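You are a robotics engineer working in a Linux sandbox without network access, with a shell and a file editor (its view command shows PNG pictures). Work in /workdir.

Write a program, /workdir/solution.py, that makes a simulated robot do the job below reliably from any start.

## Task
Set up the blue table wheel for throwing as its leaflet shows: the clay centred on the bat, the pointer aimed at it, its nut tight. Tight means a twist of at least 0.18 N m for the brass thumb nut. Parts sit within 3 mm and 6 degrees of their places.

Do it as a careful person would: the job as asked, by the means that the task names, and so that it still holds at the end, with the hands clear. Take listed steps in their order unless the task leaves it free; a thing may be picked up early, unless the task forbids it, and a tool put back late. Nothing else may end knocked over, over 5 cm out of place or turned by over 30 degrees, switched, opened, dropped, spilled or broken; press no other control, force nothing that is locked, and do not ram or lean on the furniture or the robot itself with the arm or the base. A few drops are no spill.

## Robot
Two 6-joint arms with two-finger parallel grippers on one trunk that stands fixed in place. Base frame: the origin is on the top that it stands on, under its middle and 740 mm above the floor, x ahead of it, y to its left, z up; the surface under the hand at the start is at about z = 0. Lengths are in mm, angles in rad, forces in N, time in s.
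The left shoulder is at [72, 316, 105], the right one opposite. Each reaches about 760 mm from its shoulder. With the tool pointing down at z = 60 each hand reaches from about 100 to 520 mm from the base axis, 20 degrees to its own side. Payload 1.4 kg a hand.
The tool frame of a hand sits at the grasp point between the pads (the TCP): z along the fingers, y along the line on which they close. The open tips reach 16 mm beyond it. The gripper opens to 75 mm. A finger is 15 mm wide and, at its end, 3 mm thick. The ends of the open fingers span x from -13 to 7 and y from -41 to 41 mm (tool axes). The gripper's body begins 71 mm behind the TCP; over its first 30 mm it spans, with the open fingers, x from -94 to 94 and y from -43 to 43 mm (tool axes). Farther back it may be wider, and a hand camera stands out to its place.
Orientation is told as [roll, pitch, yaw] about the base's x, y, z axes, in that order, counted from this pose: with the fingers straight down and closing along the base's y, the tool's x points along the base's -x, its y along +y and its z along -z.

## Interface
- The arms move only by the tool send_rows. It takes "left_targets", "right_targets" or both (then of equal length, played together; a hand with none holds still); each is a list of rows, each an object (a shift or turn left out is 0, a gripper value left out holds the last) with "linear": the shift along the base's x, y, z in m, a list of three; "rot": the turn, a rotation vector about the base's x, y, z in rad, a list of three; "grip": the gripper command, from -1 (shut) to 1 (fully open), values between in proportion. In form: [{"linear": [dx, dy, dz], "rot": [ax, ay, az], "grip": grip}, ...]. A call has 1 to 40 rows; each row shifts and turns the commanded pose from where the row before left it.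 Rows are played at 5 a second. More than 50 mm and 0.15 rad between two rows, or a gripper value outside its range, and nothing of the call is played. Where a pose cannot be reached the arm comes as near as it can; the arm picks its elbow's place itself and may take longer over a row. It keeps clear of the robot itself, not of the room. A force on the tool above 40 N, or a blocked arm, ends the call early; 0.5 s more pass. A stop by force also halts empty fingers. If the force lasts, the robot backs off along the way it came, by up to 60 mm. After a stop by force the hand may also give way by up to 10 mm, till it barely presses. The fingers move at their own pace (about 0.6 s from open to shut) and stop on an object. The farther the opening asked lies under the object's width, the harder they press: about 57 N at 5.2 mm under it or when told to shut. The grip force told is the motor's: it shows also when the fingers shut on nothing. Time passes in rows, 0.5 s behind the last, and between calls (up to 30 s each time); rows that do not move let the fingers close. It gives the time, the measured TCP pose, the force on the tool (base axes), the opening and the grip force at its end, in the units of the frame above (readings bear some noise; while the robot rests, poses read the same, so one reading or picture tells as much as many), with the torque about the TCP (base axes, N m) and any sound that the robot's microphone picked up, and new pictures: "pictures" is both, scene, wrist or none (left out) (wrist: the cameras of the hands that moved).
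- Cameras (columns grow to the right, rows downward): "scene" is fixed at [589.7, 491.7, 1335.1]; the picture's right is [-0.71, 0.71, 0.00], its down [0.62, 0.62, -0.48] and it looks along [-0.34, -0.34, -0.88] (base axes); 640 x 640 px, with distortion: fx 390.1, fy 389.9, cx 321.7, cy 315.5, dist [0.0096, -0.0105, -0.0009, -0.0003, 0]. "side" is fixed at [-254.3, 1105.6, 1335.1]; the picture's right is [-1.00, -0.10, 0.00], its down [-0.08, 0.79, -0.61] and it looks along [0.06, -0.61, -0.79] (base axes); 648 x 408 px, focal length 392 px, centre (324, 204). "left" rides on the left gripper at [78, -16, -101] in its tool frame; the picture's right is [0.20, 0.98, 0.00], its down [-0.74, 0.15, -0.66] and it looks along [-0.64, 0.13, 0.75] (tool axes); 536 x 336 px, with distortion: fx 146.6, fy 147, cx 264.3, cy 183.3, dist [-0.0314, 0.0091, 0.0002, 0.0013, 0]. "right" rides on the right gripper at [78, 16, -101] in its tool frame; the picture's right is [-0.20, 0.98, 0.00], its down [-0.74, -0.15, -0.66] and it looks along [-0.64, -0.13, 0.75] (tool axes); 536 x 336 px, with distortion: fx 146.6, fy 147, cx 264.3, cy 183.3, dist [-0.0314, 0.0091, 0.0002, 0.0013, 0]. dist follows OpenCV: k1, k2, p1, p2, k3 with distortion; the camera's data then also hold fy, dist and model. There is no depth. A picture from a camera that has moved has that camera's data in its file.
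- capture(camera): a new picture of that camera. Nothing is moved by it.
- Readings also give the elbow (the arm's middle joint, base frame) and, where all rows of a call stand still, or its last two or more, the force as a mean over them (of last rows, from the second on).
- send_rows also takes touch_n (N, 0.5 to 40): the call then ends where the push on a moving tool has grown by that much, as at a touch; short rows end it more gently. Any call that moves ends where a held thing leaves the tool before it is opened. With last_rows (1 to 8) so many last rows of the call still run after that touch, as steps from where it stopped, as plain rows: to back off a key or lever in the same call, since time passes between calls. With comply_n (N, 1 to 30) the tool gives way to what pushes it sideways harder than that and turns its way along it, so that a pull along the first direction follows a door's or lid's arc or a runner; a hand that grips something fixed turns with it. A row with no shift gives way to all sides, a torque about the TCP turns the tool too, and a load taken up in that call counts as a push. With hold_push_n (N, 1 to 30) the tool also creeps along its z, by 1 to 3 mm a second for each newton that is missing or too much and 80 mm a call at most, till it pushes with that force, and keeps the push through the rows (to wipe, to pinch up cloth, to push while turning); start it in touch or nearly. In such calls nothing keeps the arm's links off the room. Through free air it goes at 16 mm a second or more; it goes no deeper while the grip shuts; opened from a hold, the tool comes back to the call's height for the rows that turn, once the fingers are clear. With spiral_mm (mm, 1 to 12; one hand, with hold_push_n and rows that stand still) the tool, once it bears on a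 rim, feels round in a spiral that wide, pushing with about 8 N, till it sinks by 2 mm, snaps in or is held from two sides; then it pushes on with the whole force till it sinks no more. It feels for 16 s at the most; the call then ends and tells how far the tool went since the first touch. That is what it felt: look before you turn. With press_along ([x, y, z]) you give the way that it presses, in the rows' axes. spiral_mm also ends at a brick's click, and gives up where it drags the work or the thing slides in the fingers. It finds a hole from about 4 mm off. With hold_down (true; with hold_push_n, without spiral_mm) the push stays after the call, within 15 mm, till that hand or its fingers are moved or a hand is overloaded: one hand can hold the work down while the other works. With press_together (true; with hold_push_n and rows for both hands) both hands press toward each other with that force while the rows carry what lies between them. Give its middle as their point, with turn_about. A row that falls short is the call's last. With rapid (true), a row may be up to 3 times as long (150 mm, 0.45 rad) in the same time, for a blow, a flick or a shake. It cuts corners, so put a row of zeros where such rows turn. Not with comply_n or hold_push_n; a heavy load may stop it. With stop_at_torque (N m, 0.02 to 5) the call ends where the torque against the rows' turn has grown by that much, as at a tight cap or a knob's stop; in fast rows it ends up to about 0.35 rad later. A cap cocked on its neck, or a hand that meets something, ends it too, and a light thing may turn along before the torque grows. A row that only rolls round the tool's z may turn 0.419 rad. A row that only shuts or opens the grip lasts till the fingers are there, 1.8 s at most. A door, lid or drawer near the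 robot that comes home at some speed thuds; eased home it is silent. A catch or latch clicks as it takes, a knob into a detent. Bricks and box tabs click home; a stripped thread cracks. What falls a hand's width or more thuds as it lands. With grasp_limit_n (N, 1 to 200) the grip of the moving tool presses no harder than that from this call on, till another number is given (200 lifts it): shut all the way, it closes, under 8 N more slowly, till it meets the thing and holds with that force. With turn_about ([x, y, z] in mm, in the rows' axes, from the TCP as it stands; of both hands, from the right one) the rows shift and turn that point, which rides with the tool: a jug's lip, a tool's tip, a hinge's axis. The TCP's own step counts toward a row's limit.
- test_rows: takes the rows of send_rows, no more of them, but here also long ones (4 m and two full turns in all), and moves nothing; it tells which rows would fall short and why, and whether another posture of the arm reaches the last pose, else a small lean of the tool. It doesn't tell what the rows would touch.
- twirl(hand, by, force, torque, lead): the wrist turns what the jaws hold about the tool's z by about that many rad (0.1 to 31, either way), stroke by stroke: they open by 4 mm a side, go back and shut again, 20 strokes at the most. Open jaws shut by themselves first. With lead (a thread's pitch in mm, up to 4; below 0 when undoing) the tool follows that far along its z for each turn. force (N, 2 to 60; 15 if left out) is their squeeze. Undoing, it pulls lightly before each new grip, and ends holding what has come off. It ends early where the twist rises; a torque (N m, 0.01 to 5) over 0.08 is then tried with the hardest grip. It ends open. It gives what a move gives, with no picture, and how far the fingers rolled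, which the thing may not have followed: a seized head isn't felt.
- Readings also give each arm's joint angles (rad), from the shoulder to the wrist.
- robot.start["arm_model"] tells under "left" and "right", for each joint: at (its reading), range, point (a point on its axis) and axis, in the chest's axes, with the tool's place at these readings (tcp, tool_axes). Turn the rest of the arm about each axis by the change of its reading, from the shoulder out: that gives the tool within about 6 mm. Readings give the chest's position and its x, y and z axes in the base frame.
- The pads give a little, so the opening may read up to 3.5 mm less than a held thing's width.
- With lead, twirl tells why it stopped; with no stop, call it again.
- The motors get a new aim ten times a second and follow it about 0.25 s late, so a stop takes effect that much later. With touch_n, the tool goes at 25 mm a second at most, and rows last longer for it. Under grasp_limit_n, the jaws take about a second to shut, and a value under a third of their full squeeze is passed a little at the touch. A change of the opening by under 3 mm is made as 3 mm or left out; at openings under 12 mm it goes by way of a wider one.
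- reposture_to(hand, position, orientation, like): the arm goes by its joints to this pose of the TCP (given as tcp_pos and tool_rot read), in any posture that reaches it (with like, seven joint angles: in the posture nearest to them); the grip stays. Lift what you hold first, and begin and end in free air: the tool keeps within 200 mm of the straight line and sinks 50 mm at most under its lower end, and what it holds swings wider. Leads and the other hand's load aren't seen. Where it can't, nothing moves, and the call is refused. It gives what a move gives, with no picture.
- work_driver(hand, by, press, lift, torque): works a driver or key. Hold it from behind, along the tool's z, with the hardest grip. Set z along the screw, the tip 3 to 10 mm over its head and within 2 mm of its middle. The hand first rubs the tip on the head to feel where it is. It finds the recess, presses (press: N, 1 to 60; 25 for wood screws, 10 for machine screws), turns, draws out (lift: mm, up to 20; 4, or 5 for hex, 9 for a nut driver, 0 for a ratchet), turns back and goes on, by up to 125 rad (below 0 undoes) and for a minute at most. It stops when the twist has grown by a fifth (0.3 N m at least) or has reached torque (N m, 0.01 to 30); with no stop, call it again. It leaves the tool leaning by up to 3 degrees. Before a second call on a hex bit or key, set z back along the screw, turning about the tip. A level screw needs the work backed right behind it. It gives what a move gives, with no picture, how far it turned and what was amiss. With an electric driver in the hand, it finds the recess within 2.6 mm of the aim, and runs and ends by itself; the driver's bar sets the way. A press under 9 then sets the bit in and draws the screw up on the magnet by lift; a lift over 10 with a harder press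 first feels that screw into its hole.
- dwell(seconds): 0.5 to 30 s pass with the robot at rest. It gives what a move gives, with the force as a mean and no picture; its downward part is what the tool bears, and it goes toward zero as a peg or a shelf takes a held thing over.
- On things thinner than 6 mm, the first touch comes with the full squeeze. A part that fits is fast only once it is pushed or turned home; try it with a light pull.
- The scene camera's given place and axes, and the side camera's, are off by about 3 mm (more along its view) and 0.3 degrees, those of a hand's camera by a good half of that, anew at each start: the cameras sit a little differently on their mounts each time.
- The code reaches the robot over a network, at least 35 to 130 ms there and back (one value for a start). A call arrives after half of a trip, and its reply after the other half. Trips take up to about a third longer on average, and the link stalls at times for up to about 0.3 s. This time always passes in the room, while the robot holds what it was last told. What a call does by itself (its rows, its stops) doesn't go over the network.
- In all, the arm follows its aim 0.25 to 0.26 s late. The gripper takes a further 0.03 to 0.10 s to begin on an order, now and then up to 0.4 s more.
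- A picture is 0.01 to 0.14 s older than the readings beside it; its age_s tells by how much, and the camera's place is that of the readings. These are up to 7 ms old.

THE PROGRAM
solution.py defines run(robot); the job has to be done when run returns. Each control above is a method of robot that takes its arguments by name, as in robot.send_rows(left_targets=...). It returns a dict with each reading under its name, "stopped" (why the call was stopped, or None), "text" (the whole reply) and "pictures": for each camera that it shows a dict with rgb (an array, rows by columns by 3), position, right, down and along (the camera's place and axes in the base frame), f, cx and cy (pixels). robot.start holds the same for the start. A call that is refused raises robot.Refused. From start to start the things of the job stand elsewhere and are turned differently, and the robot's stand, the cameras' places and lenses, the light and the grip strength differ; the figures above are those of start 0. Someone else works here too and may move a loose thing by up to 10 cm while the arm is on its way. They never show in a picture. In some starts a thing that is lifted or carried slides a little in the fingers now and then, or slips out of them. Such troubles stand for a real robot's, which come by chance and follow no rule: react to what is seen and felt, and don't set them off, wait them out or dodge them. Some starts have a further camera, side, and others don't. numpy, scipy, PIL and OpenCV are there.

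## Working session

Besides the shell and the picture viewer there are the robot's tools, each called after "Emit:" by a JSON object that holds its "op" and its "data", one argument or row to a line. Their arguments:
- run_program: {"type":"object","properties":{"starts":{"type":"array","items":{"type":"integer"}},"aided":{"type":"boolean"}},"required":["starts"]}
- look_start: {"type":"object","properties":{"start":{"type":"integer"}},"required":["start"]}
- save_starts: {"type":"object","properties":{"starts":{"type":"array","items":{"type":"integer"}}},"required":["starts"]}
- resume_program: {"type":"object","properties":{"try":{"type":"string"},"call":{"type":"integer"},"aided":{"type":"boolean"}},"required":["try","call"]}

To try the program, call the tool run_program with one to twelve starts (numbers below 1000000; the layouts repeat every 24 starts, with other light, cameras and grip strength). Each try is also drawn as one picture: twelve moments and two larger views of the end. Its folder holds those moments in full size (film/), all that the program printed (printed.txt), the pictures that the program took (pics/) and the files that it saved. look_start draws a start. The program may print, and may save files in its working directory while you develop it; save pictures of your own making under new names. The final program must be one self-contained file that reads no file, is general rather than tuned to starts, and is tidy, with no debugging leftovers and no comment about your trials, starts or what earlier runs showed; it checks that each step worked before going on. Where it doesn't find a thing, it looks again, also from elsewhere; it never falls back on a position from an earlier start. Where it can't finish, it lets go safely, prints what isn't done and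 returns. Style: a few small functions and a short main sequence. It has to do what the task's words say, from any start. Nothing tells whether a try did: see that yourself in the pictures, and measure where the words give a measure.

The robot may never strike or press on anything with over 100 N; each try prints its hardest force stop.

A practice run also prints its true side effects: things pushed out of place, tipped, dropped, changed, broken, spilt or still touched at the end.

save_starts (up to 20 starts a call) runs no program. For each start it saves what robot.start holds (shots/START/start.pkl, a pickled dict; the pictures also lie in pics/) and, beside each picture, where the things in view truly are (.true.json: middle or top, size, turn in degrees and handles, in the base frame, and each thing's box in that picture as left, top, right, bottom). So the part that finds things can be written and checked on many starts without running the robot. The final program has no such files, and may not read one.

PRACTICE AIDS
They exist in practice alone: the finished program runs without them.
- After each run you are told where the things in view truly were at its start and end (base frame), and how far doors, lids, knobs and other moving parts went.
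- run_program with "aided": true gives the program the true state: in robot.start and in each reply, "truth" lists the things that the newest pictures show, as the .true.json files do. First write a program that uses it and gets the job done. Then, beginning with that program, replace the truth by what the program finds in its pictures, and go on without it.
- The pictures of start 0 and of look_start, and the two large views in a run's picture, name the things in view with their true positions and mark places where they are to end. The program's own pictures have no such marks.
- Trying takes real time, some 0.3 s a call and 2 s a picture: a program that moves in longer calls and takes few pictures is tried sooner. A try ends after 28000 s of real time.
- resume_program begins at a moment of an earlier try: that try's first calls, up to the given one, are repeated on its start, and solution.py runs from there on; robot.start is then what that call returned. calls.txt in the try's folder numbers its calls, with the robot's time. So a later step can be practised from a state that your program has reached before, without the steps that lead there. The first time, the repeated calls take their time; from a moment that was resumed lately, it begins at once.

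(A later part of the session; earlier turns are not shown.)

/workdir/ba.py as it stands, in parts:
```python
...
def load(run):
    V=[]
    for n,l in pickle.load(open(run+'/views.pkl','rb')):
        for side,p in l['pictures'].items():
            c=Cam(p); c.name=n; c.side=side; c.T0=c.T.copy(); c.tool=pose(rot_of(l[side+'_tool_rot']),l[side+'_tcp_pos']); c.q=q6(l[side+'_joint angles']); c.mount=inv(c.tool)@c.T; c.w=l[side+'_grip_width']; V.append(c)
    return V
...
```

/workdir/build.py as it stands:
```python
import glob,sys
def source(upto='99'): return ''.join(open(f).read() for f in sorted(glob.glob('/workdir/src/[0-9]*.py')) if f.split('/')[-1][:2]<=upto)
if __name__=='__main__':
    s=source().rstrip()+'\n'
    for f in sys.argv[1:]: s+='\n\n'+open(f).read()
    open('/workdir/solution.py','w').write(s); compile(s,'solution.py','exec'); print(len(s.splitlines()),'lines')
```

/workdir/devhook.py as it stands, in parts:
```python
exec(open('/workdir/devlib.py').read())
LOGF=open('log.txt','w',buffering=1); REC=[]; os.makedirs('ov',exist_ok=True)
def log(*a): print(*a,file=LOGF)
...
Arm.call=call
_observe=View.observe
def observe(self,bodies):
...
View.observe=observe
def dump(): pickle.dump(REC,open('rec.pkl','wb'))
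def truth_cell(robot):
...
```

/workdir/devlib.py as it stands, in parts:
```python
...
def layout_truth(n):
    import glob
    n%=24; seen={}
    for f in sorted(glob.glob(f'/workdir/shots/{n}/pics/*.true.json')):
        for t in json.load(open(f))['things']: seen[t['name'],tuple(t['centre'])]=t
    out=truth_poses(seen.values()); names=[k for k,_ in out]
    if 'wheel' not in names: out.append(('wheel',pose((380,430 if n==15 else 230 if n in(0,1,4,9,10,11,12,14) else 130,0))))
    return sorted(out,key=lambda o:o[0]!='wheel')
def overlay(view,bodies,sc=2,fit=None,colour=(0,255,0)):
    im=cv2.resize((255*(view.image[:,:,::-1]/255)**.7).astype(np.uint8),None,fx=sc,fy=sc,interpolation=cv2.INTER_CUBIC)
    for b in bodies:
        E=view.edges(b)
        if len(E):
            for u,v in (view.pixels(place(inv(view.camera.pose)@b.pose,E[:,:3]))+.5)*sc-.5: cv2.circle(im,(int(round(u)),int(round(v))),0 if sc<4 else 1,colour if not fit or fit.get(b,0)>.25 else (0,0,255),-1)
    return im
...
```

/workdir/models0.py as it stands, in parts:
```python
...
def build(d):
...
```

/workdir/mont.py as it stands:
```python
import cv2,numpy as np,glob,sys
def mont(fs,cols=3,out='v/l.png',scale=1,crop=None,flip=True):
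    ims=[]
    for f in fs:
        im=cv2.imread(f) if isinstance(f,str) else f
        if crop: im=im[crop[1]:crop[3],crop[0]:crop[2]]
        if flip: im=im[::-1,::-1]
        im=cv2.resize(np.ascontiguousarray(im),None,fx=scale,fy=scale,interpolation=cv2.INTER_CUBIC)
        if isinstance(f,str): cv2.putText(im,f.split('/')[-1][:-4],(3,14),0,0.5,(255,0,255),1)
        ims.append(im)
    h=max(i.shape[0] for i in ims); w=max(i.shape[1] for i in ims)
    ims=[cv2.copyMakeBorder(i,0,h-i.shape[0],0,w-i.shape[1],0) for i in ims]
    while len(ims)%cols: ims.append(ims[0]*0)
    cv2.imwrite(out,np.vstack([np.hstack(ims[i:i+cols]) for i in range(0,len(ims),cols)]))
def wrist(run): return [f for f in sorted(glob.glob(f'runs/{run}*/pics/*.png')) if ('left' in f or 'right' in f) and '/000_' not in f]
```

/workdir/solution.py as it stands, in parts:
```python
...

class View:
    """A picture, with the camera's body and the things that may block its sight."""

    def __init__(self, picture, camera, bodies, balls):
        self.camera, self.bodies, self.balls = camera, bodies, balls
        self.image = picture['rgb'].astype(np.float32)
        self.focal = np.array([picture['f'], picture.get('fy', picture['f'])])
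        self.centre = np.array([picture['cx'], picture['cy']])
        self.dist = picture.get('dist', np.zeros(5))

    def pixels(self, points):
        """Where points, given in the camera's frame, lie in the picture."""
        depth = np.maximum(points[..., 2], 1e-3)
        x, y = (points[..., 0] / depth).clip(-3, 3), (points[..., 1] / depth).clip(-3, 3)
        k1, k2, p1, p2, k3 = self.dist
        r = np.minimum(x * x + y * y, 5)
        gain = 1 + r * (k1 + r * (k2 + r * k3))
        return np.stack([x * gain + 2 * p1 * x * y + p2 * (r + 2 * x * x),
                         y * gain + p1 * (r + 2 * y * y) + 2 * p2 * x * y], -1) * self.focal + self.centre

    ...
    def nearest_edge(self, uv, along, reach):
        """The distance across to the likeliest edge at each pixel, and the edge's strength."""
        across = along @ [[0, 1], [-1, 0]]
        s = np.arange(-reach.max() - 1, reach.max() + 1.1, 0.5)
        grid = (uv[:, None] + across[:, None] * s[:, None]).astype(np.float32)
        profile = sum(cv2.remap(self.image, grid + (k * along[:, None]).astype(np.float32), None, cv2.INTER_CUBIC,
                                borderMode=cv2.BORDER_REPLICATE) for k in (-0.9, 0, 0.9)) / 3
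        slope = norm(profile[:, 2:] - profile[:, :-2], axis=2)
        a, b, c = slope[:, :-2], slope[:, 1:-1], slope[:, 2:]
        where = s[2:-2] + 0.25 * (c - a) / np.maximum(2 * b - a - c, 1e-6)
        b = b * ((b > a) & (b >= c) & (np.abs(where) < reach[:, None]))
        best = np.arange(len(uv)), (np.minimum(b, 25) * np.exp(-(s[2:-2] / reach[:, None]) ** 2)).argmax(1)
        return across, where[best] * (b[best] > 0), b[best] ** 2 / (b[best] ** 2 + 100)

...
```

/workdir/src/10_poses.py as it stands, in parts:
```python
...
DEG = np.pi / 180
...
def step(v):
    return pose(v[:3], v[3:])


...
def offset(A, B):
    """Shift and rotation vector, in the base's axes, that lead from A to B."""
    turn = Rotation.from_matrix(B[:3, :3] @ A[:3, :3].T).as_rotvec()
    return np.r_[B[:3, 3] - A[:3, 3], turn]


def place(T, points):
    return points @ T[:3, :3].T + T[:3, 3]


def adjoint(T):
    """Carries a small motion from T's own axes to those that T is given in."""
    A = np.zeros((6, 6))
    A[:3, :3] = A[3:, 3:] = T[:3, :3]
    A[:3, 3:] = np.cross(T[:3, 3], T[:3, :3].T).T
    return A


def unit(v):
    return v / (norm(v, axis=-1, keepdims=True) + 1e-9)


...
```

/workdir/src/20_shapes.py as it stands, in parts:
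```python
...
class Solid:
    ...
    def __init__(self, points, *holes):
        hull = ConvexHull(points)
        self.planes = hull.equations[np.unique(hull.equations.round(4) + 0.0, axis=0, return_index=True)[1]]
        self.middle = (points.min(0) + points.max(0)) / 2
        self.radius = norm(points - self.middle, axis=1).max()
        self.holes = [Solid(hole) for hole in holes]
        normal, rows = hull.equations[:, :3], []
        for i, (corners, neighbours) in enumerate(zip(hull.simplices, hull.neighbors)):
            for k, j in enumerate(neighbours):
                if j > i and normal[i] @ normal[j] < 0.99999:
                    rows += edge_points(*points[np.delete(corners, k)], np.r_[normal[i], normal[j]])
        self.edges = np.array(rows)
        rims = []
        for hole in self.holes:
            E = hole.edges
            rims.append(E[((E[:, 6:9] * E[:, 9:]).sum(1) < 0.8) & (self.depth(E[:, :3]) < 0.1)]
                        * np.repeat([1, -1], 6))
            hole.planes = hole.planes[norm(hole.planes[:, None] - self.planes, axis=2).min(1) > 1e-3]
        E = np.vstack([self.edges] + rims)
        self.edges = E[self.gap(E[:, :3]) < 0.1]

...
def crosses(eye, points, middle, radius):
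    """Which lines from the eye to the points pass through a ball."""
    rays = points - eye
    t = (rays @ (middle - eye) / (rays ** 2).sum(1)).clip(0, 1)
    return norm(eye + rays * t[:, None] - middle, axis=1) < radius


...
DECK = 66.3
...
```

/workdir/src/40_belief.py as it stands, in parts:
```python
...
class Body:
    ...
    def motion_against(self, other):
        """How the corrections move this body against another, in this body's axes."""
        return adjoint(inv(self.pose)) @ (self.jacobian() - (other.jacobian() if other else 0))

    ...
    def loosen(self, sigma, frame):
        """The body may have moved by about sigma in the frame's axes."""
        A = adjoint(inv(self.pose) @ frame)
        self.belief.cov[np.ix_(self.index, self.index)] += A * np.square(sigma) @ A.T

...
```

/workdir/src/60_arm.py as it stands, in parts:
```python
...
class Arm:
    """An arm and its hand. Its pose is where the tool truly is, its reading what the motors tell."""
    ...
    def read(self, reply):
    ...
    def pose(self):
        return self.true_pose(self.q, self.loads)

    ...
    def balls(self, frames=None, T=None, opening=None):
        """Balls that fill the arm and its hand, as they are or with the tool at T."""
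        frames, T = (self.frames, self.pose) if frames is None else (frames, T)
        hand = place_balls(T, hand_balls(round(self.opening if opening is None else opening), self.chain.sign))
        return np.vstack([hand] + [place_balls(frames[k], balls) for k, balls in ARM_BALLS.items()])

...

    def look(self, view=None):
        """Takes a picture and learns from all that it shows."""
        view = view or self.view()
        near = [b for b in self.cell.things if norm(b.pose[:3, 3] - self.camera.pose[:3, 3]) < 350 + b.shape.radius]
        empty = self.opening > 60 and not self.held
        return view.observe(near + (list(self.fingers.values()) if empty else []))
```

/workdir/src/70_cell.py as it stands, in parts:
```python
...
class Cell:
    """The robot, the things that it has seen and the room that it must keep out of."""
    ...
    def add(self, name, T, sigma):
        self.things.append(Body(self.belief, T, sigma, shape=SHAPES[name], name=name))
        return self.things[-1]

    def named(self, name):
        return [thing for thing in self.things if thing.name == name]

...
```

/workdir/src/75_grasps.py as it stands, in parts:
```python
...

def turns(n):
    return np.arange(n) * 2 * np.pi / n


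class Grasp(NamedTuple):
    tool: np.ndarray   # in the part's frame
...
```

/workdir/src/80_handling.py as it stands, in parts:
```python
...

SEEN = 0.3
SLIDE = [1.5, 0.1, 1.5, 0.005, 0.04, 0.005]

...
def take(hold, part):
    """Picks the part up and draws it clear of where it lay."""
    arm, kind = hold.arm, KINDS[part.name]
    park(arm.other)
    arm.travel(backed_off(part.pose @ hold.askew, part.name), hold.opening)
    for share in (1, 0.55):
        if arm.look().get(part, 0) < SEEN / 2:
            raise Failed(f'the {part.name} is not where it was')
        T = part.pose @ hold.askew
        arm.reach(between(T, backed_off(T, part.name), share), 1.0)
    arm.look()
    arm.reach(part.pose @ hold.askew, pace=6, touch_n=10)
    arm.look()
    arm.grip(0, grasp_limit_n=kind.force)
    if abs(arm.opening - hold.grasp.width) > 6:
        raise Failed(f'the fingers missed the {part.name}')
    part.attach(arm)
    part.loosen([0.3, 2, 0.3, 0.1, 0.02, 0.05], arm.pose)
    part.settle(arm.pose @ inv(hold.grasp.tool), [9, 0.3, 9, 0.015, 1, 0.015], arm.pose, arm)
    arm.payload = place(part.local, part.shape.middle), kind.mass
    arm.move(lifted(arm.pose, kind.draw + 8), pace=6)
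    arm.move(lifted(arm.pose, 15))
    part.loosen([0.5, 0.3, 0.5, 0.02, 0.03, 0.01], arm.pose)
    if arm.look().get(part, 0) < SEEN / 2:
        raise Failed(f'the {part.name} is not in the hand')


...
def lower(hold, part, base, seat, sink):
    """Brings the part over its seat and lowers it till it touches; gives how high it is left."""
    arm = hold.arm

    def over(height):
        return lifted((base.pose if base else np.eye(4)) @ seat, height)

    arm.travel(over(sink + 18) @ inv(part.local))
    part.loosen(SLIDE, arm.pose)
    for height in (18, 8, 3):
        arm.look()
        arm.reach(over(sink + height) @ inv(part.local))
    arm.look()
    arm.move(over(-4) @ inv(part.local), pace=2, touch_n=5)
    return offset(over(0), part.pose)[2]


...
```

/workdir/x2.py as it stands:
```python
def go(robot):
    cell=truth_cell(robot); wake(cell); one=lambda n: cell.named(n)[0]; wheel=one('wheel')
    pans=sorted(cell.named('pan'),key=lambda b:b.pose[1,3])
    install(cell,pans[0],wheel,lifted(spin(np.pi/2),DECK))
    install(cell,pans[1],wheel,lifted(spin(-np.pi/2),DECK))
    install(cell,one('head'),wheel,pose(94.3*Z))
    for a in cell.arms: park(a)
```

View /workdir/v/l.png

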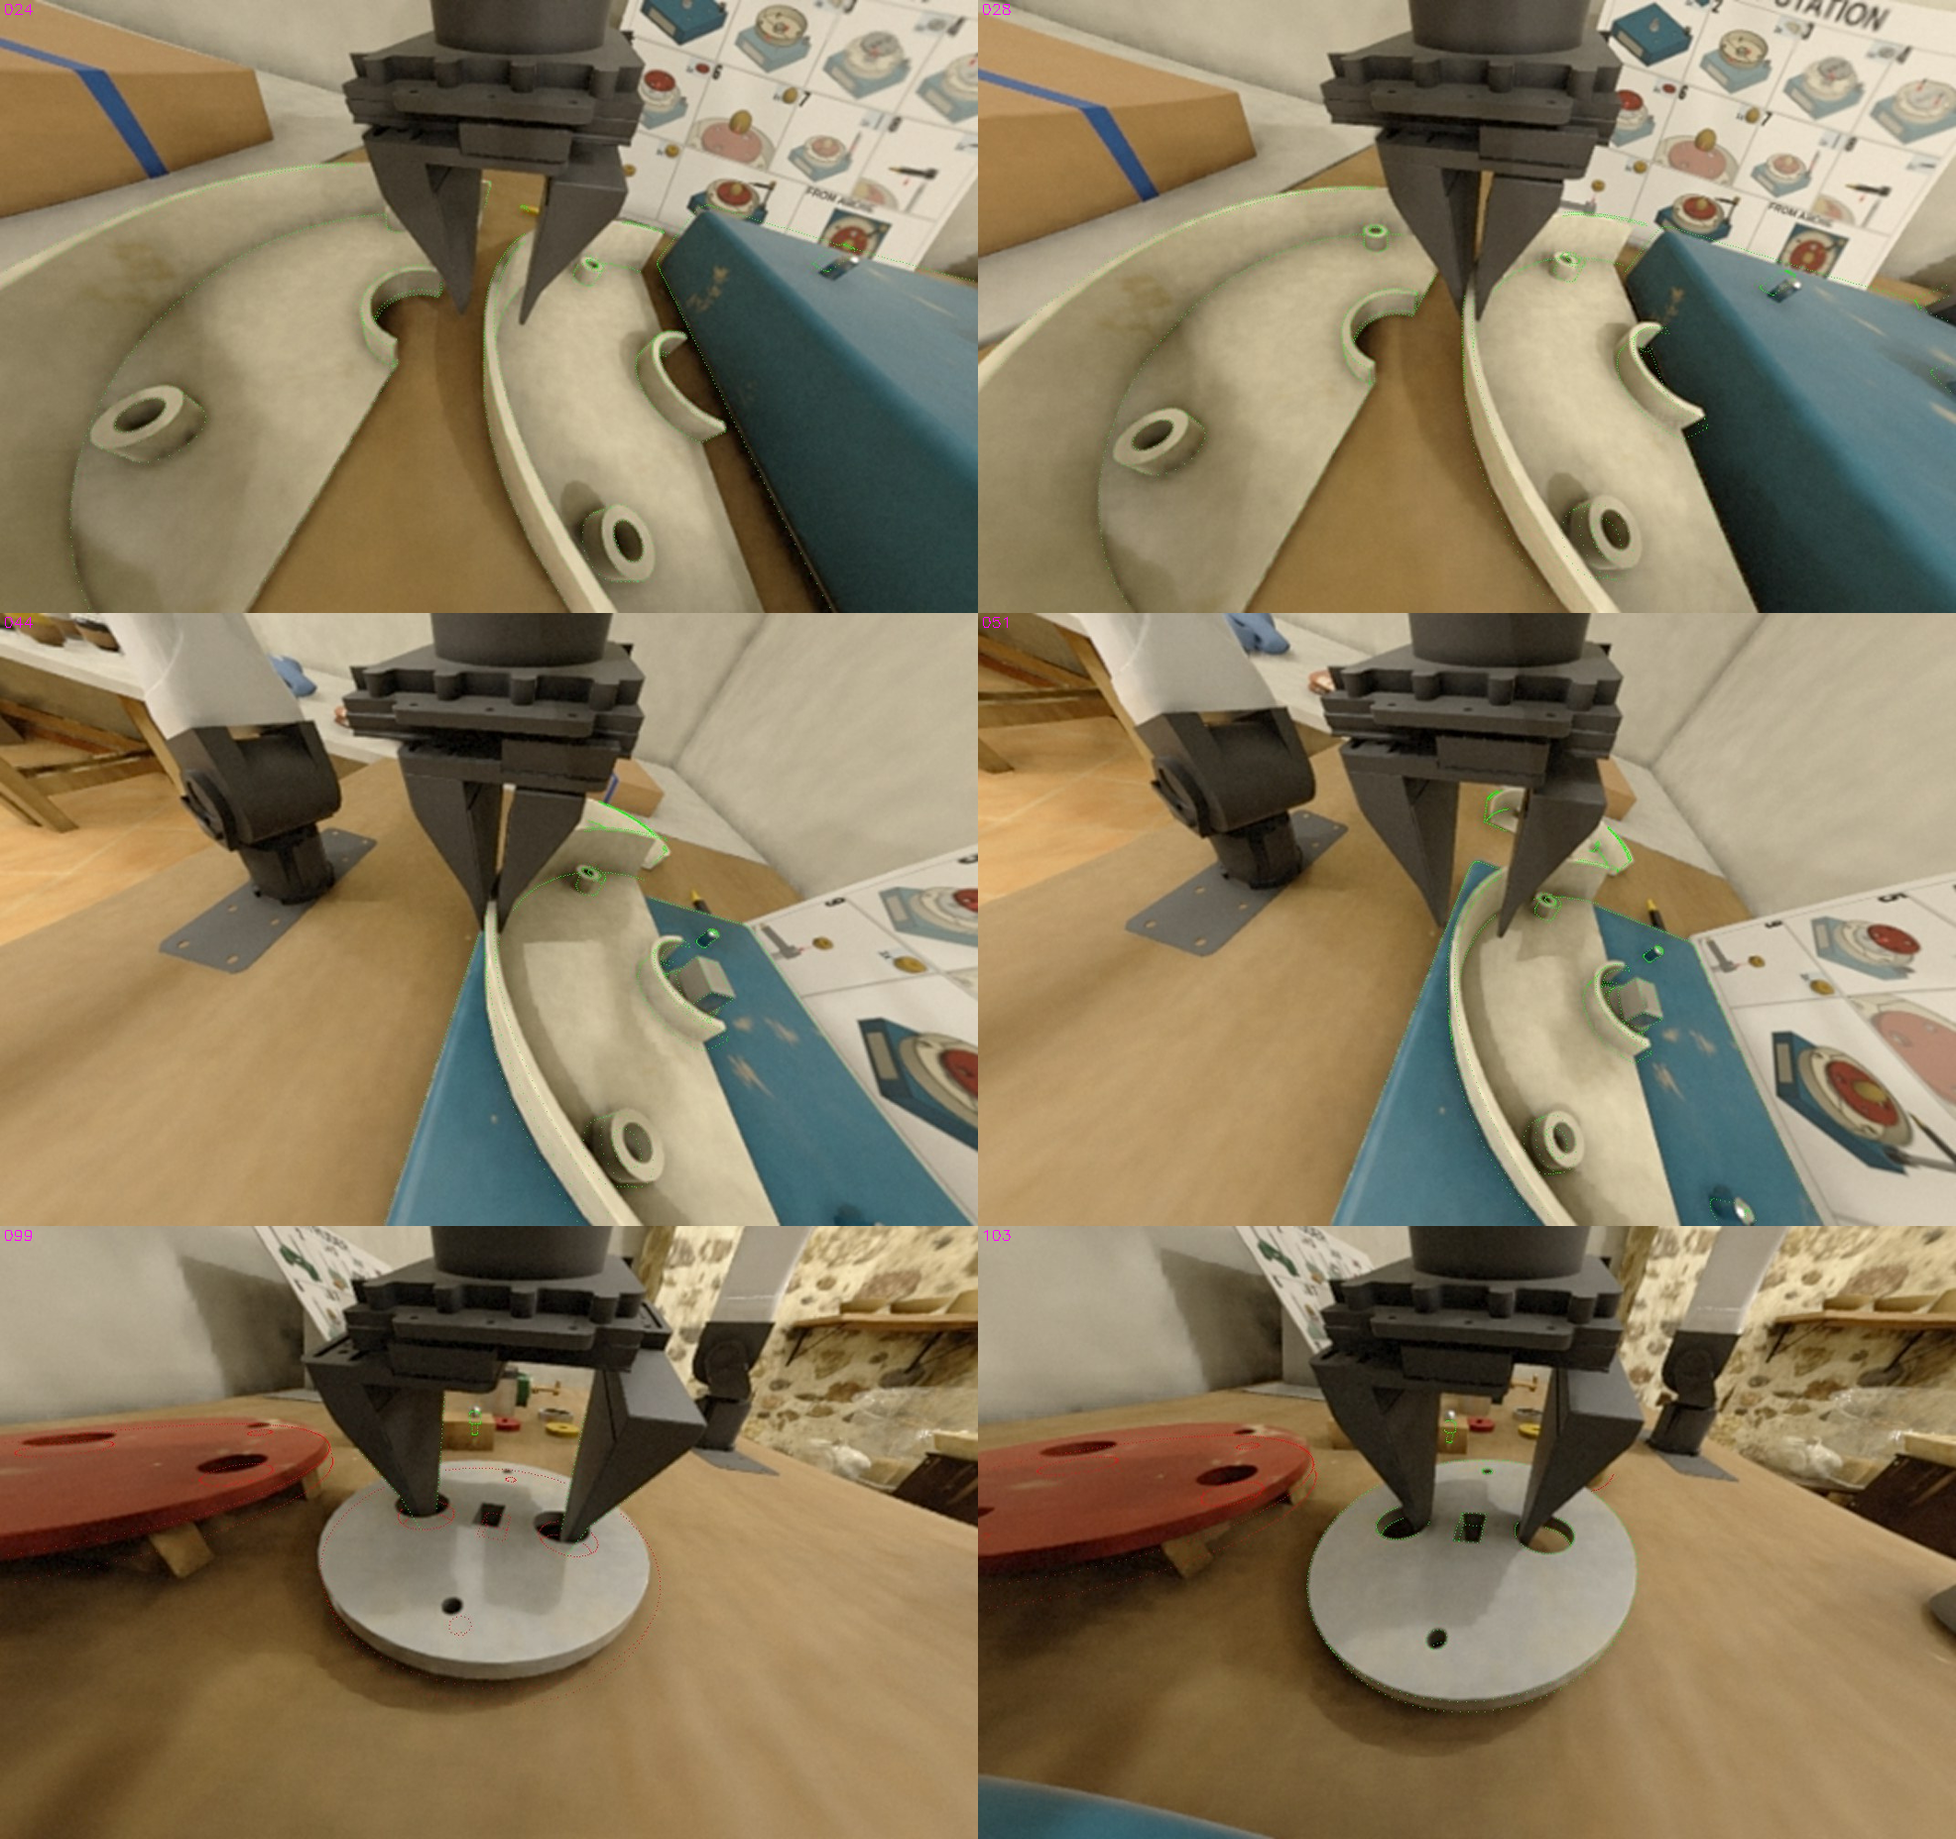

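```bash
cd /workdir && cp -r src src_v1 && cat > src/50_vision.py <<'E'
# --------------------------------------------------------------------- vision

SEEN = 0.35  # the least share of a thing's edges that must be found in a picture
BLURS = (8, 8, 5, 3, 2, 1)
SURPRISE = np.array([2, 2, 2, 0.01, 0.01, 0.01])


class View:
    """A picture, with the camera's body and the things that may block its sight."""

    def __init__(self, picture, camera, bodies, balls):
        self.camera, self.bodies, self.balls = camera, bodies, balls
        self.image = picture['rgb'].astype(np.float32)
        self.size = np.array(self.image.shape[1::-1])
        self.focal = np.array([picture['f'], picture.get('fy', picture['f'])])
        self.centre = np.array([picture['cx'], picture['cy']])
        self.dist = picture.get('dist', np.zeros(5))

    def pixels(self, points):
        """Where points, given in the camera's frame, lie in the picture."""
        depth = np.maximum(points[..., 2], 1e-3)
        x, y = (points[..., 0] / depth).clip(-3, 3), (points[..., 1] / depth).clip(-3, 3)
        k1, k2, p1, p2, k3 = self.dist
        r = np.minimum(x * x + y * y, 5)
        gain = 1 + r * (k1 + r * (k2 + r * k3))
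        return np.stack([x * gain + 2 * p1 * x * y + p2 * (r + 2 * x * x),
                         y * gain + p1 * (r + 2 * y * y) + 2 * p2 * x * y], -1) * self.focal + self.centre

    def covers(self, uv):
        return ((uv > 2) & (uv < self.size - 3)).all(-1)

    def in_sight(self, body, points):
        """Which of the points, given in the base frame, are in the picture and not hidden by another body."""
        camera = self.camera.pose
        Q = place(inv(camera), points)
        seen = self.covers(self.pixels(Q)) & (Q[:, 2] > 20)
        for ball in self.balls[norm(self.balls[:, :3] - camera[:3, 3], axis=1) < norm(Q, axis=1).max(initial=0) + 40]:
            seen &= ~crosses(camera[:3, 3], points, ball[:3], ball[3])
        for other in self.bodies:
            if other is not body and seen.any():
                to_other = inv(other.pose)
                seen[seen] = ~other.shape.hides(place(to_other, camera[:3, 3]), place(to_other, points[seen]))
        return seen

    def edges(self, body, T):
        """The creases and outlines that are in sight with the body at T."""
        E, eye = body.shape.edges, place(inv(T), self.camera.pose[:3, 3])
        rays = eye - E[:, :3]
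        E = E[((E[:, 6:9] * E[:, 9:]).sum(1) < 0.6) | ((rays * E[:, 6:9]).sum(1) * (rays * E[:, 9:]).sum(1) < 0)]
        E = E[self.in_sight(body, place(T, E[:, :3]))]
        return E[~body.shape.hides(eye, E[:, :3])] if body.shape.grow < 0 else E

    def project(self, E, T):
        """The edges' pixels, normals and weights, and how a motion of their body shifts the pixels."""
        T = inv(self.camera.pose) @ T
        Q = place(T, E[:, :3])
        uv = self.pixels(Q)
        along = self.pixels(Q + E[:, 3:6] @ T[:3, :3].T) - uv
        slope = np.stack([(self.pixels(Q + 0.1 * axis) - uv) * 10 for axis in T[:3, :3].T], 2)
        return (uv, unit(along) @ [[0, 1], [-1, 0]], np.minimum(norm(along, axis=1), 2.5) / 2.5,
                np.concatenate([slope, np.cross(E[:, None, :3], slope)], 2))

    @functools.cached_property
    def edge_maps(self):
        """For each blur and each of eight directions: how near each pixel is to such an edge."""
        gx, gy = [cv2.Sobel(self.image, -1, *order, scale=1 / 8) for order in ((1, 0), (0, 1))]
        xx, xy, yy = [(a * b).sum(2) for a, b in ((gx, gx), (gx, gy), (gy, gy))]
        power = [c * c * xx + 2 * c * s * xy + s * s * yy for c, s in np.float32([np.cos(turns(16)), np.sin(turns(16))]).T[:8]]
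        strength = [p / (p + 50) * (p / (xx + yy + 1)) ** 3 for p in power]
        return {r: np.array([cv2.GaussianBlur(cv2.dilate(s, np.ones((r | 1, r | 1))), (0, 0), r / 2) -
                             0.6 * cv2.blur(cv2.dilate(s, np.ones((r | 1, r | 1))), (31, 31)) for s in strength])
                for r in set(BLURS)}

    def search(self, E, T, doubt):
        """Of the motions that the doubt allows, the one that brings the edges onto those in the picture."""
        uv, across, weight, J = self.project(E[::len(E) // 160 + 1], T)
        way = np.round(np.arctan2(across[:, 1], across[:, 0]) * 8 / np.pi).astype(int) % 8
        normal, firm = np.einsum('ni,nij->nj', across, J), inv(doubt)
        chance, weight = np.random.default_rng(0), weight / weight.sum()
        moves = chance.normal(size=(3000, 6)) @ np.linalg.cholesky(doubt).T
        for r in BLURS:
            u, v = [(uv[:, k] + 0.5 + moves @ J[:, k].T).astype(int).clip(0, self.size[k] - 1) for k in (0, 1)]
            best = moves[np.argsort(0.003 * (moves @ firm * moves).sum(1) - self.edge_maps[r][way, v, u] @ weight)[:100]]
            spread = inv(4 * firm + normal.T * weight @ normal / (0.3 * r) ** 2)
            moves = np.vstack([best, np.repeat(best, 14, 0) + chance.normal(size=(1400, 6)) @ np.linalg.cholesky(spread).T])
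        return best[0]

    def nearest_edge(self, uv, across, reach):
        """The distance across to the likeliest edge at each pixel, and the edge's strength."""
        s = np.arange(-reach.max() - 1, reach.max() + 1.1, 0.5)
        grid, along = uv[:, None] + across[:, None] * s[:, None], across[:, None, ::-1] * [1, -1]
        profile = sum(cv2.remap(self.image, np.float32(grid + k * along), None, cv2.INTER_CUBIC,
                                borderMode=cv2.BORDER_REPLICATE) for k in (-0.9, 0, 0.9)) / 3
        slope = norm(profile[:, 2:] - profile[:, :-2], axis=2)
        a, b, c = slope[:, :-2], slope[:, 1:-1], slope[:, 2:]
        where = s[2:-2] + 0.25 * (c - a) / np.maximum(2 * b - a - c, 1e-6)
        b = b * ((b > a) & (b >= c) & (np.abs(where) < reach[:, None]))
        best = np.arange(len(uv)), (np.minimum(b, 25) * np.exp(-(s[2:-2] / reach[:, None]) ** 2)).argmax(1)
        return where[best] * (b[best] > 0), b[best] ** 2 / (b[best] ** 2 + 100)

    def refine(self, body, move, doubt, reaches):
        """Fits the body to the nearest edges, starting from a motion of it."""
        for k, reach in enumerate(reaches):
            T = body.pose @ step(move)
            if k % 4 == 0:
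                E = self.edges(body, T)
            if len(E) < 6:
                return Match(0.0, T, move, np.zeros((6, 6)), np.zeros(6))
            uv, across, length, J = self.project(E, T)
            J = np.einsum('ni,nij->nj', across, J)
            reach = 1.6 + np.minimum(2.5 * np.sqrt((J @ doubt * J).sum(1)), reach)
            miss, strength = self.nearest_edge(uv, across, reach)
            weight = length * strength / ((0.3 * reach) ** 2 + miss ** 2)
            information, pull = J.T * weight @ J, J.T * weight @ miss
            last, move = move, np.linalg.solve(inv(doubt) + information, pull + information @ move)
        fit = np.average(strength * (np.abs(miss) < 0.9), weights=length)
        # Errors that many edges share set a floor under what one picture can tell.
        ray, size = place(inv(T), self.camera.pose[:3, 3]) - body.shape.middle, norm(uv.std(0)) + 1
        floor = np.diag([0.08 ** 2] * 3 + [(0.15 / size) ** 2] * 3)
        floor[:3, :3] += np.outer(ray, ray) * (0.25 / size) ** 2
        A = adjoint(pose(body.shape.middle)) * max(1, 0.75 / (fit + 0.01)) ** 3
        soften = inv(np.eye(6) + information @ A @ floor @ A.T)
        return Match(fit, T, last, soften @ information, soften @ pull)

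    def match(self, body, thorough):
        """The best fit near the body's pose; a thorough one also tries farther off."""
        A = body.motion_against(self.camera)
        doubt = A @ body.belief.cov @ A.T + 1e-4 * np.diag(SURPRISE ** 2)
        best = self.refine(body, np.zeros(6), doubt, (8, 6, 4, 3, 2, 1, 0.5, 0))
        if thorough and 0 < best.fit < 0.8:
            doubt = 2 * doubt + np.diag(SURPRISE ** 2)
            other = self.refine(body, self.search(self.edges(body, body.pose), body.pose, doubt), doubt, (2, 2, 1, 1, 0.5, 0))
            if other.fit > best.fit + 0.04:
                return other
        return best

    def observe(self, body, thorough=False):
        """Corrects the belief by the body's edges; gives the share of them that fits."""
        match, belief = self.match(body, thorough), body.belief
        if match.fit > SEEN:
            prior, seen = belief.mean.copy(), inv(self.camera.pose) @ match.pose
            A = body.motion_against(self.camera)
            gain = belief.cov @ A.T @ inv(np.eye(6) + match.information @ A @ belief.cov @ A.T)
            for _ in range(3):
                error = offset(np.eye(4), inv(body.pose) @ self.camera.pose @ seen) + A @ (belief.mean - prior)
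                belief.mean = prior + gain @ (match.pull + match.information @ error)
            cov = belief.cov - gain @ match.information @ A @ belief.cov
            belief.cov = (cov + cov.T) / 2
        return match.fit


E
python - <<'E'
s=open('/workdir/src/50_vision.py').read()
s=s.replace('''class View:''','''class Match(NamedTuple):
    fit: float
    pose: np.ndarray
    move: np.ndarray
    information: np.ndarray
    pull: np.ndarray


class View:''')
open('/workdir/src/50_vision.py','w').write(s)
s=open('/workdir/src/20_shapes.py').read()
s=s.replace('''return_index=True)[1]]


DECK''','''return_index=True)[1]]

    def hides(self, eye, points):
        hidden = crosses(eye, points, self.middle, self.radius + 3)
        if hidden.any():
            hidden[hidden] = np.any([solid.hides(eye, points[hidden], self.grow) for solid in self.solids], 0)
        return hidden


DECK''')
open('/workdir/src/20_shapes.py','w').write(s)
s=open('/workdir/src/75_grasps.py').read()
t='''def turns(n):
    return np.arange(n) * 2 * np.pi / n


'''
open('/workdir/src/75_grasps.py','w').write(s.replace(t,''))
s=open('/workdir/src/10_poses.py').read()
open('/workdir/src/10_poses.py','w').write(s.replace('DOWN = ',t+'DOWN = ',1))
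s=open('/workdir/src/60_arm.py').read()
a=s.index('    def look(')
s=s[:a]+'''    def look(self, *wanted, view=None):
        """Takes a picture and learns from all that it shows; gives how well each thing fits."""
        view = view or self.view()
        if self.opening > 60 and not self.held:
            for finger in self.fingers.values():
                view.observe(finger)
        eye = self.camera.pose[:3, 3]
        near = [b for b in self.cell.things if b not in wanted and norm(b.pose[:3, 3] - eye) < 300 + b.shape.radius]
        return {body: view.observe(body, body in wanted) for body in [*wanted, *near]}


'''
open('/workdir/src/60_arm.py','w').write(s)
s=open('/workdir/src/80_handling.py').read()
s=s.replace('SEEN = 0.3\n','').replace('arm.look().get(part, 0)','arm.look(part)[part]').replace('arm.look()','arm.look(part)')
s=s.replace('''    for height in (18, 8, 3):
        arm.look(part)''','''    for height in (18, 8, 3):
        arm.look(part, *[base] * bool(base))''')
s=s.replace("part.loosen([0.5, 0.3, 0.5, 0.02, 0.03, 0.01], arm.pose)","part.loosen([1, 0.5, 1, 0.05, 0.05, 0.03], arm.pose)")
open('/workdir/src/80_handling.py','w').write(s)
s=open('/workdir/devhook.py').read()
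a=s.index('_observe=View.observe'); b=s.index('def dump')
s=s[:a]+'''_look=Arm.look; _match=View.match; SNAP={}; MAH={}
def match(self,body,thorough):
    m=_match(self,body,thorough); A=body.motion_against(self.camera); C=A@body.belief.cov@A.T
    g=m.pull+m.information@m.move; MAH[body]=np.sqrt(max(0,g@np.linalg.pinv(m.information+m.information@C@m.information,1e-12)@g)); return m
View.match=match
def look(self,*wanted,view=None):
    view=view or self.view(); k=len(REC)-1; SNAP[k]=snapshot(self,wanted); before=self.pose; was={b:b.local for b in self.cell.things}; fit=_look(self,*wanted,view=view)
    def mv(b):
        d=offset(was[b],b.local); return f'({d[:3].round(1)}{norm(d[3:])/DEG:.1f})' if norm(d[:3])>.8 or norm(d[3:])>.02 else ''
    log(f'   look{k} {self.side[0]}',(offset(before,self.pose)*[1,1,1,57.3,57.3,57.3]).round(1),' '.join(f"{b.name[:4].upper() if b in wanted else b.name[:4]}{'*' if b.parent is self else ''}:{f:.2f}{f'!{MAH[b]:.0f}' if MAH[b]>4.5 and f>SEEN else ''}{mv(b)}" for b,f in fit.items() if f>0 or b in wanted))
    cv2.imwrite(f'ov/{k:03d}.jpg',overlay(view,fit,2,fit),[1,88]); return fit
Arm.look=look
'''+s[b:].replace("def dump(): pickle.dump(REC,open('rec.pkl','wb'))","def dump(): pickle.dump((REC,SNAP),open('rec.pkl','wb'))")
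open('/workdir/devhook.py','w').write(s)
s=open('/workdir/devlib.py').read()
s=s.replace("E=view.edges(b)","E=view.edges(b,b.pose)").replace(">.25",">SEEN")
s+='''def snapshot(arm,wanted):
    c=arm.cell; nodes=c.arms+c.things
    return dict(mean=c.belief.mean.copy(),cov=c.belief.cov.astype(np.float64),side=arm.side,payload=[a.payload for a in c.arms],wanted=[c.things.index(w) for w in wanted],
        things=[(b.name,b.T.copy(),b.index,nodes.index(b.parent) if b.parent else None) for b in c.things])
def decode(r): return {**r,'pictures':{s:{**p,'rgb':cv2.imdecode(p['rgb'],1)} for s,p in r['pictures'].items()}}
_RUNS={}
def restore(run,k):
    import glob
    if run not in _RUNS: _RUNS[run]=pickle.load(open(glob.glob(f'/workdir/runs/{run}*')[0]+'/rec.pkl','rb'))
    REC,SNAP=_RUNS[run]; S=SNAP[k]
    class R: start=decode(REC[0][2])
    c=Cell(R); r=decode(REC[k][2])
    for a,p in zip(c.arms,S['payload']): a.payload=p; a.read(r)
    for n,T,i,p in S['things']: b=c.add(n,T,[1]*6); b.index=i
    for b,(n,T,i,p) in zip(c.things,S['things']): b.parent=None if p is None else (c.arms+c.things)[p]
    c.belief.mean,c.belief.cov=S['mean'].copy(),S['cov'].copy(); arm=[a for a in c.arms if a.side==S['side']][0]
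    return c,arm,arm.view(r['pictures'][arm.side]),[c.things[i] for i in S['wanted']]
'''
open('/workdir/devlib.py','w').write(s)
E
cat > lg.sh <<'E'
#!/bin/bash
# looks and notes only
grep -E "look|PLAN|left |SEAT|FREE|FAIL|stopped|NOTE" runs/$1*/log.txt | sed -E 's/ +/ /g; s/\[ /[/g; s/ \]/]/g; s/want.*lag/lag/; s/the force on the tool changed by as much as was asked.*/TOUCH/; s/stopped in row/@/' | cut -c1-${2:-200}
E
chmod +x lg.sh; python build.py devhook.py x2.py
```

```text
1069 lines
```

Emit:
{"op": "run_program", "data": {
  "starts": [1]
}}

```text
start 1: the program ran to its end; ended at 122 s after 89 calls; force stops 0; side effects: none; picture: runs/013_start1/film.png
truly, at the start (base frame, mm): splash pan half middle [375.0, 437.0, 20.0], turned -1.0 degrees; splash pan half middle [373.0, 587.0, 20.0], turned -4.0 degrees; aluminium head middle [315.0, -14.0, 10.0], turned -92.0 degrees; small red bat middle [491.0, -3.0, 33.0], turned -92.0 degrees; stiff clay ball middle [221.0, -149.0, 22.0], turned -119.0 degrees; bat pin middle [362.0, -183.0, 29.0], turned -75.0 degrees; bat pin middle [405.0, -171.0, 29.0], turned -75.0 degrees; gauge post middle [453.0, -158.0, 72.0], turned -75.0 degrees; gauge pointer middle [538.0, 434.0, 8.0], turned -89.0 degrees; brass thumb nut middle [630.0, -73.0, 7.0], turned -105.0 degrees; table wheel middle [380.0, 230.0, 56.0], turned -90.0 degrees; banded barrel middle [360.0, -360.0, 37.0], turned -90.0 degrees; blue bar die middle [416.0, -270.0, 5.0], turned -90.0 degrees; red strap die middle [338.0, -270.0, 5.0], turned -90.0 degrees; clay slug middle [475.0, -355.0, 24.0], turned -90.0 degrees; white piston middle [495.0, -270.0, 19.0], turned -90.0 degrees
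truly, at the end (base frame, mm): splash pan half middle [319.0, 229.0, 86.0], turned 90.0 degrees; splash pan half middle [441.0, 229.0, 86.0], turned -90.0 degrees; aluminium head middle [309.0, -80.0, 10.0], turned -92.0 degrees; small red bat middle [491.0, -3.0, 33.0], turned -92.0 degrees; stiff clay ball middle [221.0, -149.0, 22.0], turned -119.0 degrees; bat pin middle [362.0, -183.0, 29.0], turned -75.0 degrees; gauge post middle [453.0, -158.0, 72.0], turned -75.0 degrees; gauge pointer middle [538.0, 434.0, 8.0], turned -89.0 degrees; brass thumb nut middle [630.0, -73.0, 7.0], turned -105.0 degrees; bat rest middle [491.0, -3.0, 14.0], turned -92.0 degrees; pin rack middle [410.0, -170.0, 15.0], turned -75.0 degrees; banded barrel middle [360.0, -360.0, 37.0], turned -90.0 degrees; table wheel middle [380.0, 230.0, 56.0], turned -90.0 degrees; die ring middle [265.0, -360.0, 7.0], turned -90.0 degrees; red strap die middle [338.0, -270.0, 5.0], turned -90.0 degrees; yellow coil die middle [260.0, -270.0, 5.0], turned -90.0 degrees
FAILED the head is not where it was
```

```bash
cd /workdir && ./lg.sh 013
```

```text
 look4 l [-2.3 -0.8 0.5 -0.7 0.1 1.6] whee:0.42([1.9 -2.7 0.]0.6) pan:0.81([-2.8 0.5 -0.]1.7) pan:0.78([1. 2.3 0.]1.2)
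 look6 l [1.6 0. -0.2 -0.1 -0. 0.4] whee:0.83([-0.2 1.2 0.]1.7) pan:0.52
 look8 r [0. 0. 0. 0. 0. 0.] 
 look10 r [0. 0. 0. 0. 0. 0.] 
PLAN pan left 0.96 False
 look13 l [1.1 0.7 1.1 -0.6 -0.3 0.5] PAN:0.88 whee:0.66 pan:0.76!6([-1. 0.2 -0.1]0.8) poin:0.70([0.7 -0.7 0.]1.1)
 look18 l [0.6 -0. -0.2 -0.1 -0.1 0.1] PAN:0.88 whee:0.73 pan:0.79 poin:0.66
 look21 l [-0.4 0.6 0.2 0.1 0. 0.1] PAN:0.89 whee:0.73 pan:0.77 poin:0.74
 look26 l [0.3 -0.7 -0.3 -0.1 0. -0.1] PAN:0.90 whee:0.79 pan:0.75 poin:0.82
 look30 l [-0.8 0.6 -0.1 0.1 0.1 0.3] PAN*:0.87([-4.6 -0.3 -1.3]2.2) whee:0.73 pan:0.78!6
 look32 l [1.6 1. -0.3 0.6 0.2 -0.3] PAN*:0.88 WHEE:0.82
 look37 l [0.1 0.5 -0.2 -0. 0.1 -0.1] PAN*:0.88 WHEE:0.81
 look39 l [-0.1 0.4 -0.1 0. 0. 0.] PAN*:0.89 WHEE:0.80
 look44 l [-0.2 0.6 -0.4 0. 0. 0.1] PAN*:0.89 whee:0.80
45 t62.6 l n12 {'touch_n': 5} at [263.9 227.5 101.4] lag [1.1 0.4 4.8] F [1.1 -1.3 1.7] M [0.0, 0.09, 0.04] w 4.9 51.0 @ 12 (left hand): TOUCH
 left 1.4090801605570817
 look46 l [-0.2 0.2 -0.4 0. -0.1 0.1] PAN*:0.89 whee:0.77
 SEAT [0.87 -0.48 1.25 0.04 -0.33 -0.05]
 look49 l [-0.1 -0.1 -0.3 -0. -0. -0.] PAN:0.88([0.2 0. -1.1]0.4) whee:0.79
 FREE [1.02 -0.48 0.13 -0.08 0.03 -0.02]
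PLAN pan left 0.67 False
 look51 l [1.9 -0.7 -0.9 -0.4 -0.4 0.2] PAN:0.85
 look54 l [0.4 -0. -0.4 -0.1 -0.1 0.] PAN:0.84
 look59 l [-0.5 1.2 -0.4 0.1 0.1 0.2] PAN:0.83!5
 look64 l [0. 0.3 -0.1 -0. -0. 0.1] PAN:0.82
 look68 l [0. 0. -0.1 -0. 0. 0.] PAN*:0.82([-9.5 0.2 1.3]4.5)
 look70 l [1.1 0.2 0.7 -0.2 -0.1 0.7] PAN*:0.86([4.2 0.3 -0.6]2.8) WHEE:0.65!5([-0.7 0.5 0.]0.1) pan:0.83 poin:0.82([1.4 -1. -0.1]0.9)
 look74 l [0.4 -1.5 -0.2 -0.2 0. -0.2] PAN*:0.85 WHEE:0.68 pan:0.84 poin:0.84
 look77 l [0.3 0.1 -0.5 0.1 0. -0.1] PAN*:0.85 WHEE:0.63 pan:0.88 poin:0.83
 look82 l [-0.1 0. -0. -0. 0.1 -0.] PAN*:0.87 whee:0.67 pan:0.88 poin:0.82
83 t111.2 l n12 {'touch_n': 5} at [456.8 319.1 100.8] lag [-0.6 0.4 4.3] F [-0.4 0.1 -1.] M [0.03, -0.05, 0.02] w 3.6 51.1 @ 12 (left hand): TOUCH
 left 0.3977961628276603
 look84 l [0. 0.8 -0. 0.1 0. 0.1] PAN*:0.86 whee:0.70 pan:0.84 poin:0.82!5
 SEAT [-0.41 -0.16 1. -0.06 -0.1 -0.02]
 look87 l [0.4 0.4 0.5 0.1 -0.2 -0.] PAN:0.87 whee:0.70 pan:0.88 poin:0.84
 FREE [-0.13 -0.11 0.53 -0.11 -0.49 0.2]
PLAN head left 0.74 False
 look89 l [-0.1 2.1 -0.6 0.2 -0. 0.2] HEAD:0.16 bat:0.79([2. -3.5 -0.]0.1) ball:0.40 pin:0.61([-0.7 -1.5 0.]0.0)
FAILED the head is not where it was
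```

```bash
cd /workdir && sed -i 's/< 300 + b.shape.radius/< 450 + b.shape.radius/' src/60_arm.py && cat > c1.py <<'E'
import build,sys,glob; exec(build.source('75')); exec(open('devlib.py').read())
from mont import mont
def rays(view):
    u,v=np.meshgrid(np.arange(view.size[0]),np.arange(view.size[1])); K=np.diag([*view.focal,1.]); K[:2,2]=view.centre
    p=cv2.undistortPointsIter(np.float32(np.c_[u.ravel(),v.ravel()])[:,None],K,np.array(view.dist),None,None,(1,30,0))[:,0]
    return np.c_[p,np.ones(len(p))]@view.camera.pose[:3,:3].T
data={}; ims=[]
for run in sys.argv[1:]:
    V=pickle.load(open(f'runs/008_start{run}/views.pkl','rb'))
    class R: start=V[0][1]
    cell=Cell(R)
    for k,T in layout_truth(int(run)): cell.add(k,T,[1,1,.2,.002,.002,.02])
    W=cell.named('wheel')[0].pose
    for n,l in V[1:]:
        for a in cell.arms: a.read(l)
        for a in cell.arms:
            if a.side in l['pictures']:
                v=a.view(l['pictures'][a.side]); big=[b for b in cell.things if b.name in('wheel','pan','head','bat')]; f=a.look(*big,view=v)
                eye=a.camera.pose[:3,3]; D=rays(v); t=-eye[2]/np.minimum(D[:,2],-1e-3); P=eye+D*t[:,None]
                ok=(P[:,0]>0)&(P[:,0]<700)&(P[:,1]<W[1,3]+430)&(P[:,1]>W[1,3]-480); ok[ok]=v.in_sight(None,P[ok])
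                L=np.log(v.image.reshape(-1,3)+8); tb=np.median(L[ok],0); data.setdefault('table',[]).append((L[ok]-tb)[::40]); data.setdefault('tb',[]).append(tb[None])
                for b in cell.things:
                    if f.get(b,0)>.3 or b.name in('ball','nut','rack','pointer'):
                        m=b.shape.hides(place(inv(b.pose),eye),place(inv(b.pose),P)); m=cv2.erode(np.uint8(m.reshape(v.size[::-1])),np.ones((3,3))).ravel()>0
                        if m.sum()>3:
                            tt=(b.pose[2,3]+b.shape.points[:,2].max()*.9-eye[2])/D[m,2]; s=v.in_sight(b,eye+D[m]*tt[:,None]); X_=(L[m][s]-tb)
                            if len(X_)>3: data.setdefault(b.name,[]).append(X_[::len(X_)//100+1])
                ims.append(overlay(v,f,1,f)); print(run,n,' '.join(f'{b.name[:4]}:{x:.2f}' for b,x in f.items() if x>0))
pickle.dump(data,open(f'v/col{sys.argv[1]}.pkl','wb')); mont(ims[:12],3,f'v/l{sys.argv[1]}.png')
E
(python c1.py 24 25 26 27 28 29 > v/a.txt & python c1.py 30 31 32 33 34 39 > v/b.txt; wait); head -24 v/a.txt; cat > c2.py <<'E'
import pickle,numpy as np,cv2
np.set_printoptions(precision=2,suppress=True)
D={}
for f in ('24','30'):
    for k,v in pickle.load(open(f'v/col{f}.pkl','rb')).items(): D.setdefault(k,[]).extend(v)
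M=np.array([[1/3,1/3,1/3],[1,-1,0],[0,1,-1]])
im=np.zeros((900,1800,3),np.uint8); cols=dict(table=(90,90,90),wheel=(255,100,0),pan=(255,255,255),head=(255,255,0),bat=(0,0,255),ball=(0,255,0),rack=(255,0,255),nut=(0,255,255),pointer=(0,128,255),post=(128,128,255),pin=(128,255,128))
for k,v in D.items():
    X=np.vstack(v)@M.T; med=np.array([np.median(x@M.T,0) for x in v]); print(k,len(v),'median',np.median(X,0),'p10',np.percentile(X,10,0),'p90',np.percentile(X,90,0),'view sd',med.std(0))
    if k in cols and k not in('pin','post'):
        for x in X[::len(X)//2500+1]: cv2.circle(im,(int(550+x[1]*450),int(500-x[2]*450)),1,cols[k],-1); cv2.circle(im,(int(1450+x[0]*250),int(500-x[2]*450)),1,cols[k],-1)
cv2.imwrite('v/l.png',im)
E
python c2.py
```

```text
24 right5 whee:0.78 bat:0.73 pin:0.70 pin:0.77 post:0.69 nut:0.80 rack:0.71
24 right45 whee:0.80 pan:0.70 pan:0.79 head:0.85 bat:0.69 pin:0.74 pin:0.77 post:0.81 nut:0.76 rack:0.83
24 left50 whee:0.68 pan:0.69 pan:0.73 poin:0.71
24 left15 whee:0.69 pan:0.67 pan:0.70 bat:0.78 poin:0.60
24 left-20 whee:0.69 pan:0.57 pan:0.70 head:0.81 bat:0.68
24 left-55 whee:0.60 head:0.81 bat:0.60 ball:0.38 rack:0.67
25 right5 whee:0.78 head:0.95 bat:0.78 pin:0.63 pin:0.70 post:0.74
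25 right45 whee:0.75 pan:0.72 pan:0.71 head:0.86 bat:0.65 ball:0.87 pin:0.59 pin:0.63 post:0.59
25 left50 whee:0.77 pan:0.86 pan:0.81 poin:0.84
25 left15 whee:0.76 pan:0.81 pan:0.79 bat:0.72 poin:0.75
25 left-20 whee:0.81 pan:0.77 pan:0.70 head:0.90 bat:0.77 poin:0.75
25 left-55 whee:0.74 head:0.87 bat:0.70 ball:0.53
26 right5 whee:0.74 head:0.96 bat:0.73 ball:0.89 pin:0.81 pin:0.84 post:0.73 nut:0.81 rack:0.88
26 right45 whee:0.78 pan:0.79 pan:0.76 head:0.90 bat:0.71 pin:0.76 pin:0.87 post:0.72 rack:0.69
26 left50 pan:0.51 pan:0.82 poin:0.83
26 left15 whee:0.85 pan:0.85 pan:0.85 bat:0.74 poin:0.89
26 left-20 whee:0.85 pan:0.81 pan:0.64 head:0.93 bat:0.79 poin:0.83
26 left-55 whee:0.82 pan:0.61 head:0.83 bat:0.72 poin:0.78
27 right5 whee:0.75 head:0.99 bat:0.77 pin:0.72 pin:0.81 post:0.78 rack:0.86
27 right45 whee:0.78 pan:0.75 pan:0.73 head:0.94 bat:0.77 pin:0.82 pin:0.88 post:0.70 rack:0.72
27 left50 pan:0.71 pan:0.84 poin:0.72
27 left15 whee:0.79 pan:0.87 pan:0.82 bat:0.24 poin:0.83
27 left-20 whee:0.85 pan:0.79 pan:0.66 head:0.94 bat:0.79 poin:0.81
27 left-55 whee:0.74 pan:0.74 head:0.84 bat:0.64
table 72 median [-0. -0. -0.] p10 [-0.51 -0.19 -0.39] p90 [0.28 0.05 0.14] view sd [0.01 0.01 0.02]
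tb 72 median [4.45 0.31 0.66] p10 [4.22 0.26 0.56] p90 [4.63 0.34 0.74] view sd [0.16 0.03 0.07]
wheel 66 median [-0.14 -0.77 -0.7 ] p10 [-0.6  -0.89 -0.78] p90 [ 0.12 -0.32 -0.5 ] view sd [0.2  0.13 0.07]
bat 56 median [-0.32  0.58 -0.04] p10 [-0.57  0.44 -0.16] p90 [-0.08  0.67  0.08] view sd [0.17 0.04 0.08]
pin 50 median [ 0.15 -0.12 -0.29] p10 [-0.36 -0.21 -0.45] p90 [0.53 0.03 0.16] view sd [0.17 0.03 0.08]
post 27 median [ 0.38 -0.2  -0.45] p10 [ 0.05 -0.23 -0.51] p90 [ 0.59 -0.02 -0.05] view sd [0.12 0.02 0.04]
pointer 51 median [-1.04 -0.11 -0.34] p10 [-1.84 -0.21 -0.51] p90 [-0.6   0.05  0.09] view sd [0.31 0.09 0.14]
nut 48 median [-0.34  0.07  0.81] p10 [-0.97  0.03  0.46] p90 [-0.11  0.31  1.29] view sd [0.17 0.03 0.2 ]
rack 36 median [0.04 0.02 0.09] p10 [-0.98 -0.02 -0.05] p90 [0.38 0.22 0.49] view sd [0.34 0.05 0.12]
pan 104 median [ 0.5  -0.19 -0.35] p10 [ 0.01 -0.22 -0.43] p90 [ 0.79 -0.15 -0.22] view sd [0.19 0.02 0.07]
head 46 median [ 0.62 -0.23 -0.47] p10 [ 0.43 -0.25 -0.54] p90 [ 0.79 -0.19 -0.36] view sd [0.13 0.02 0.06]
ball 21 median [-0.09 -0.02  0.28] p10 [-0.58 -0.06  0.06] p90 [0.27 0.06 0.5 ] view sd [0.21 0.03 0.1 ]
```

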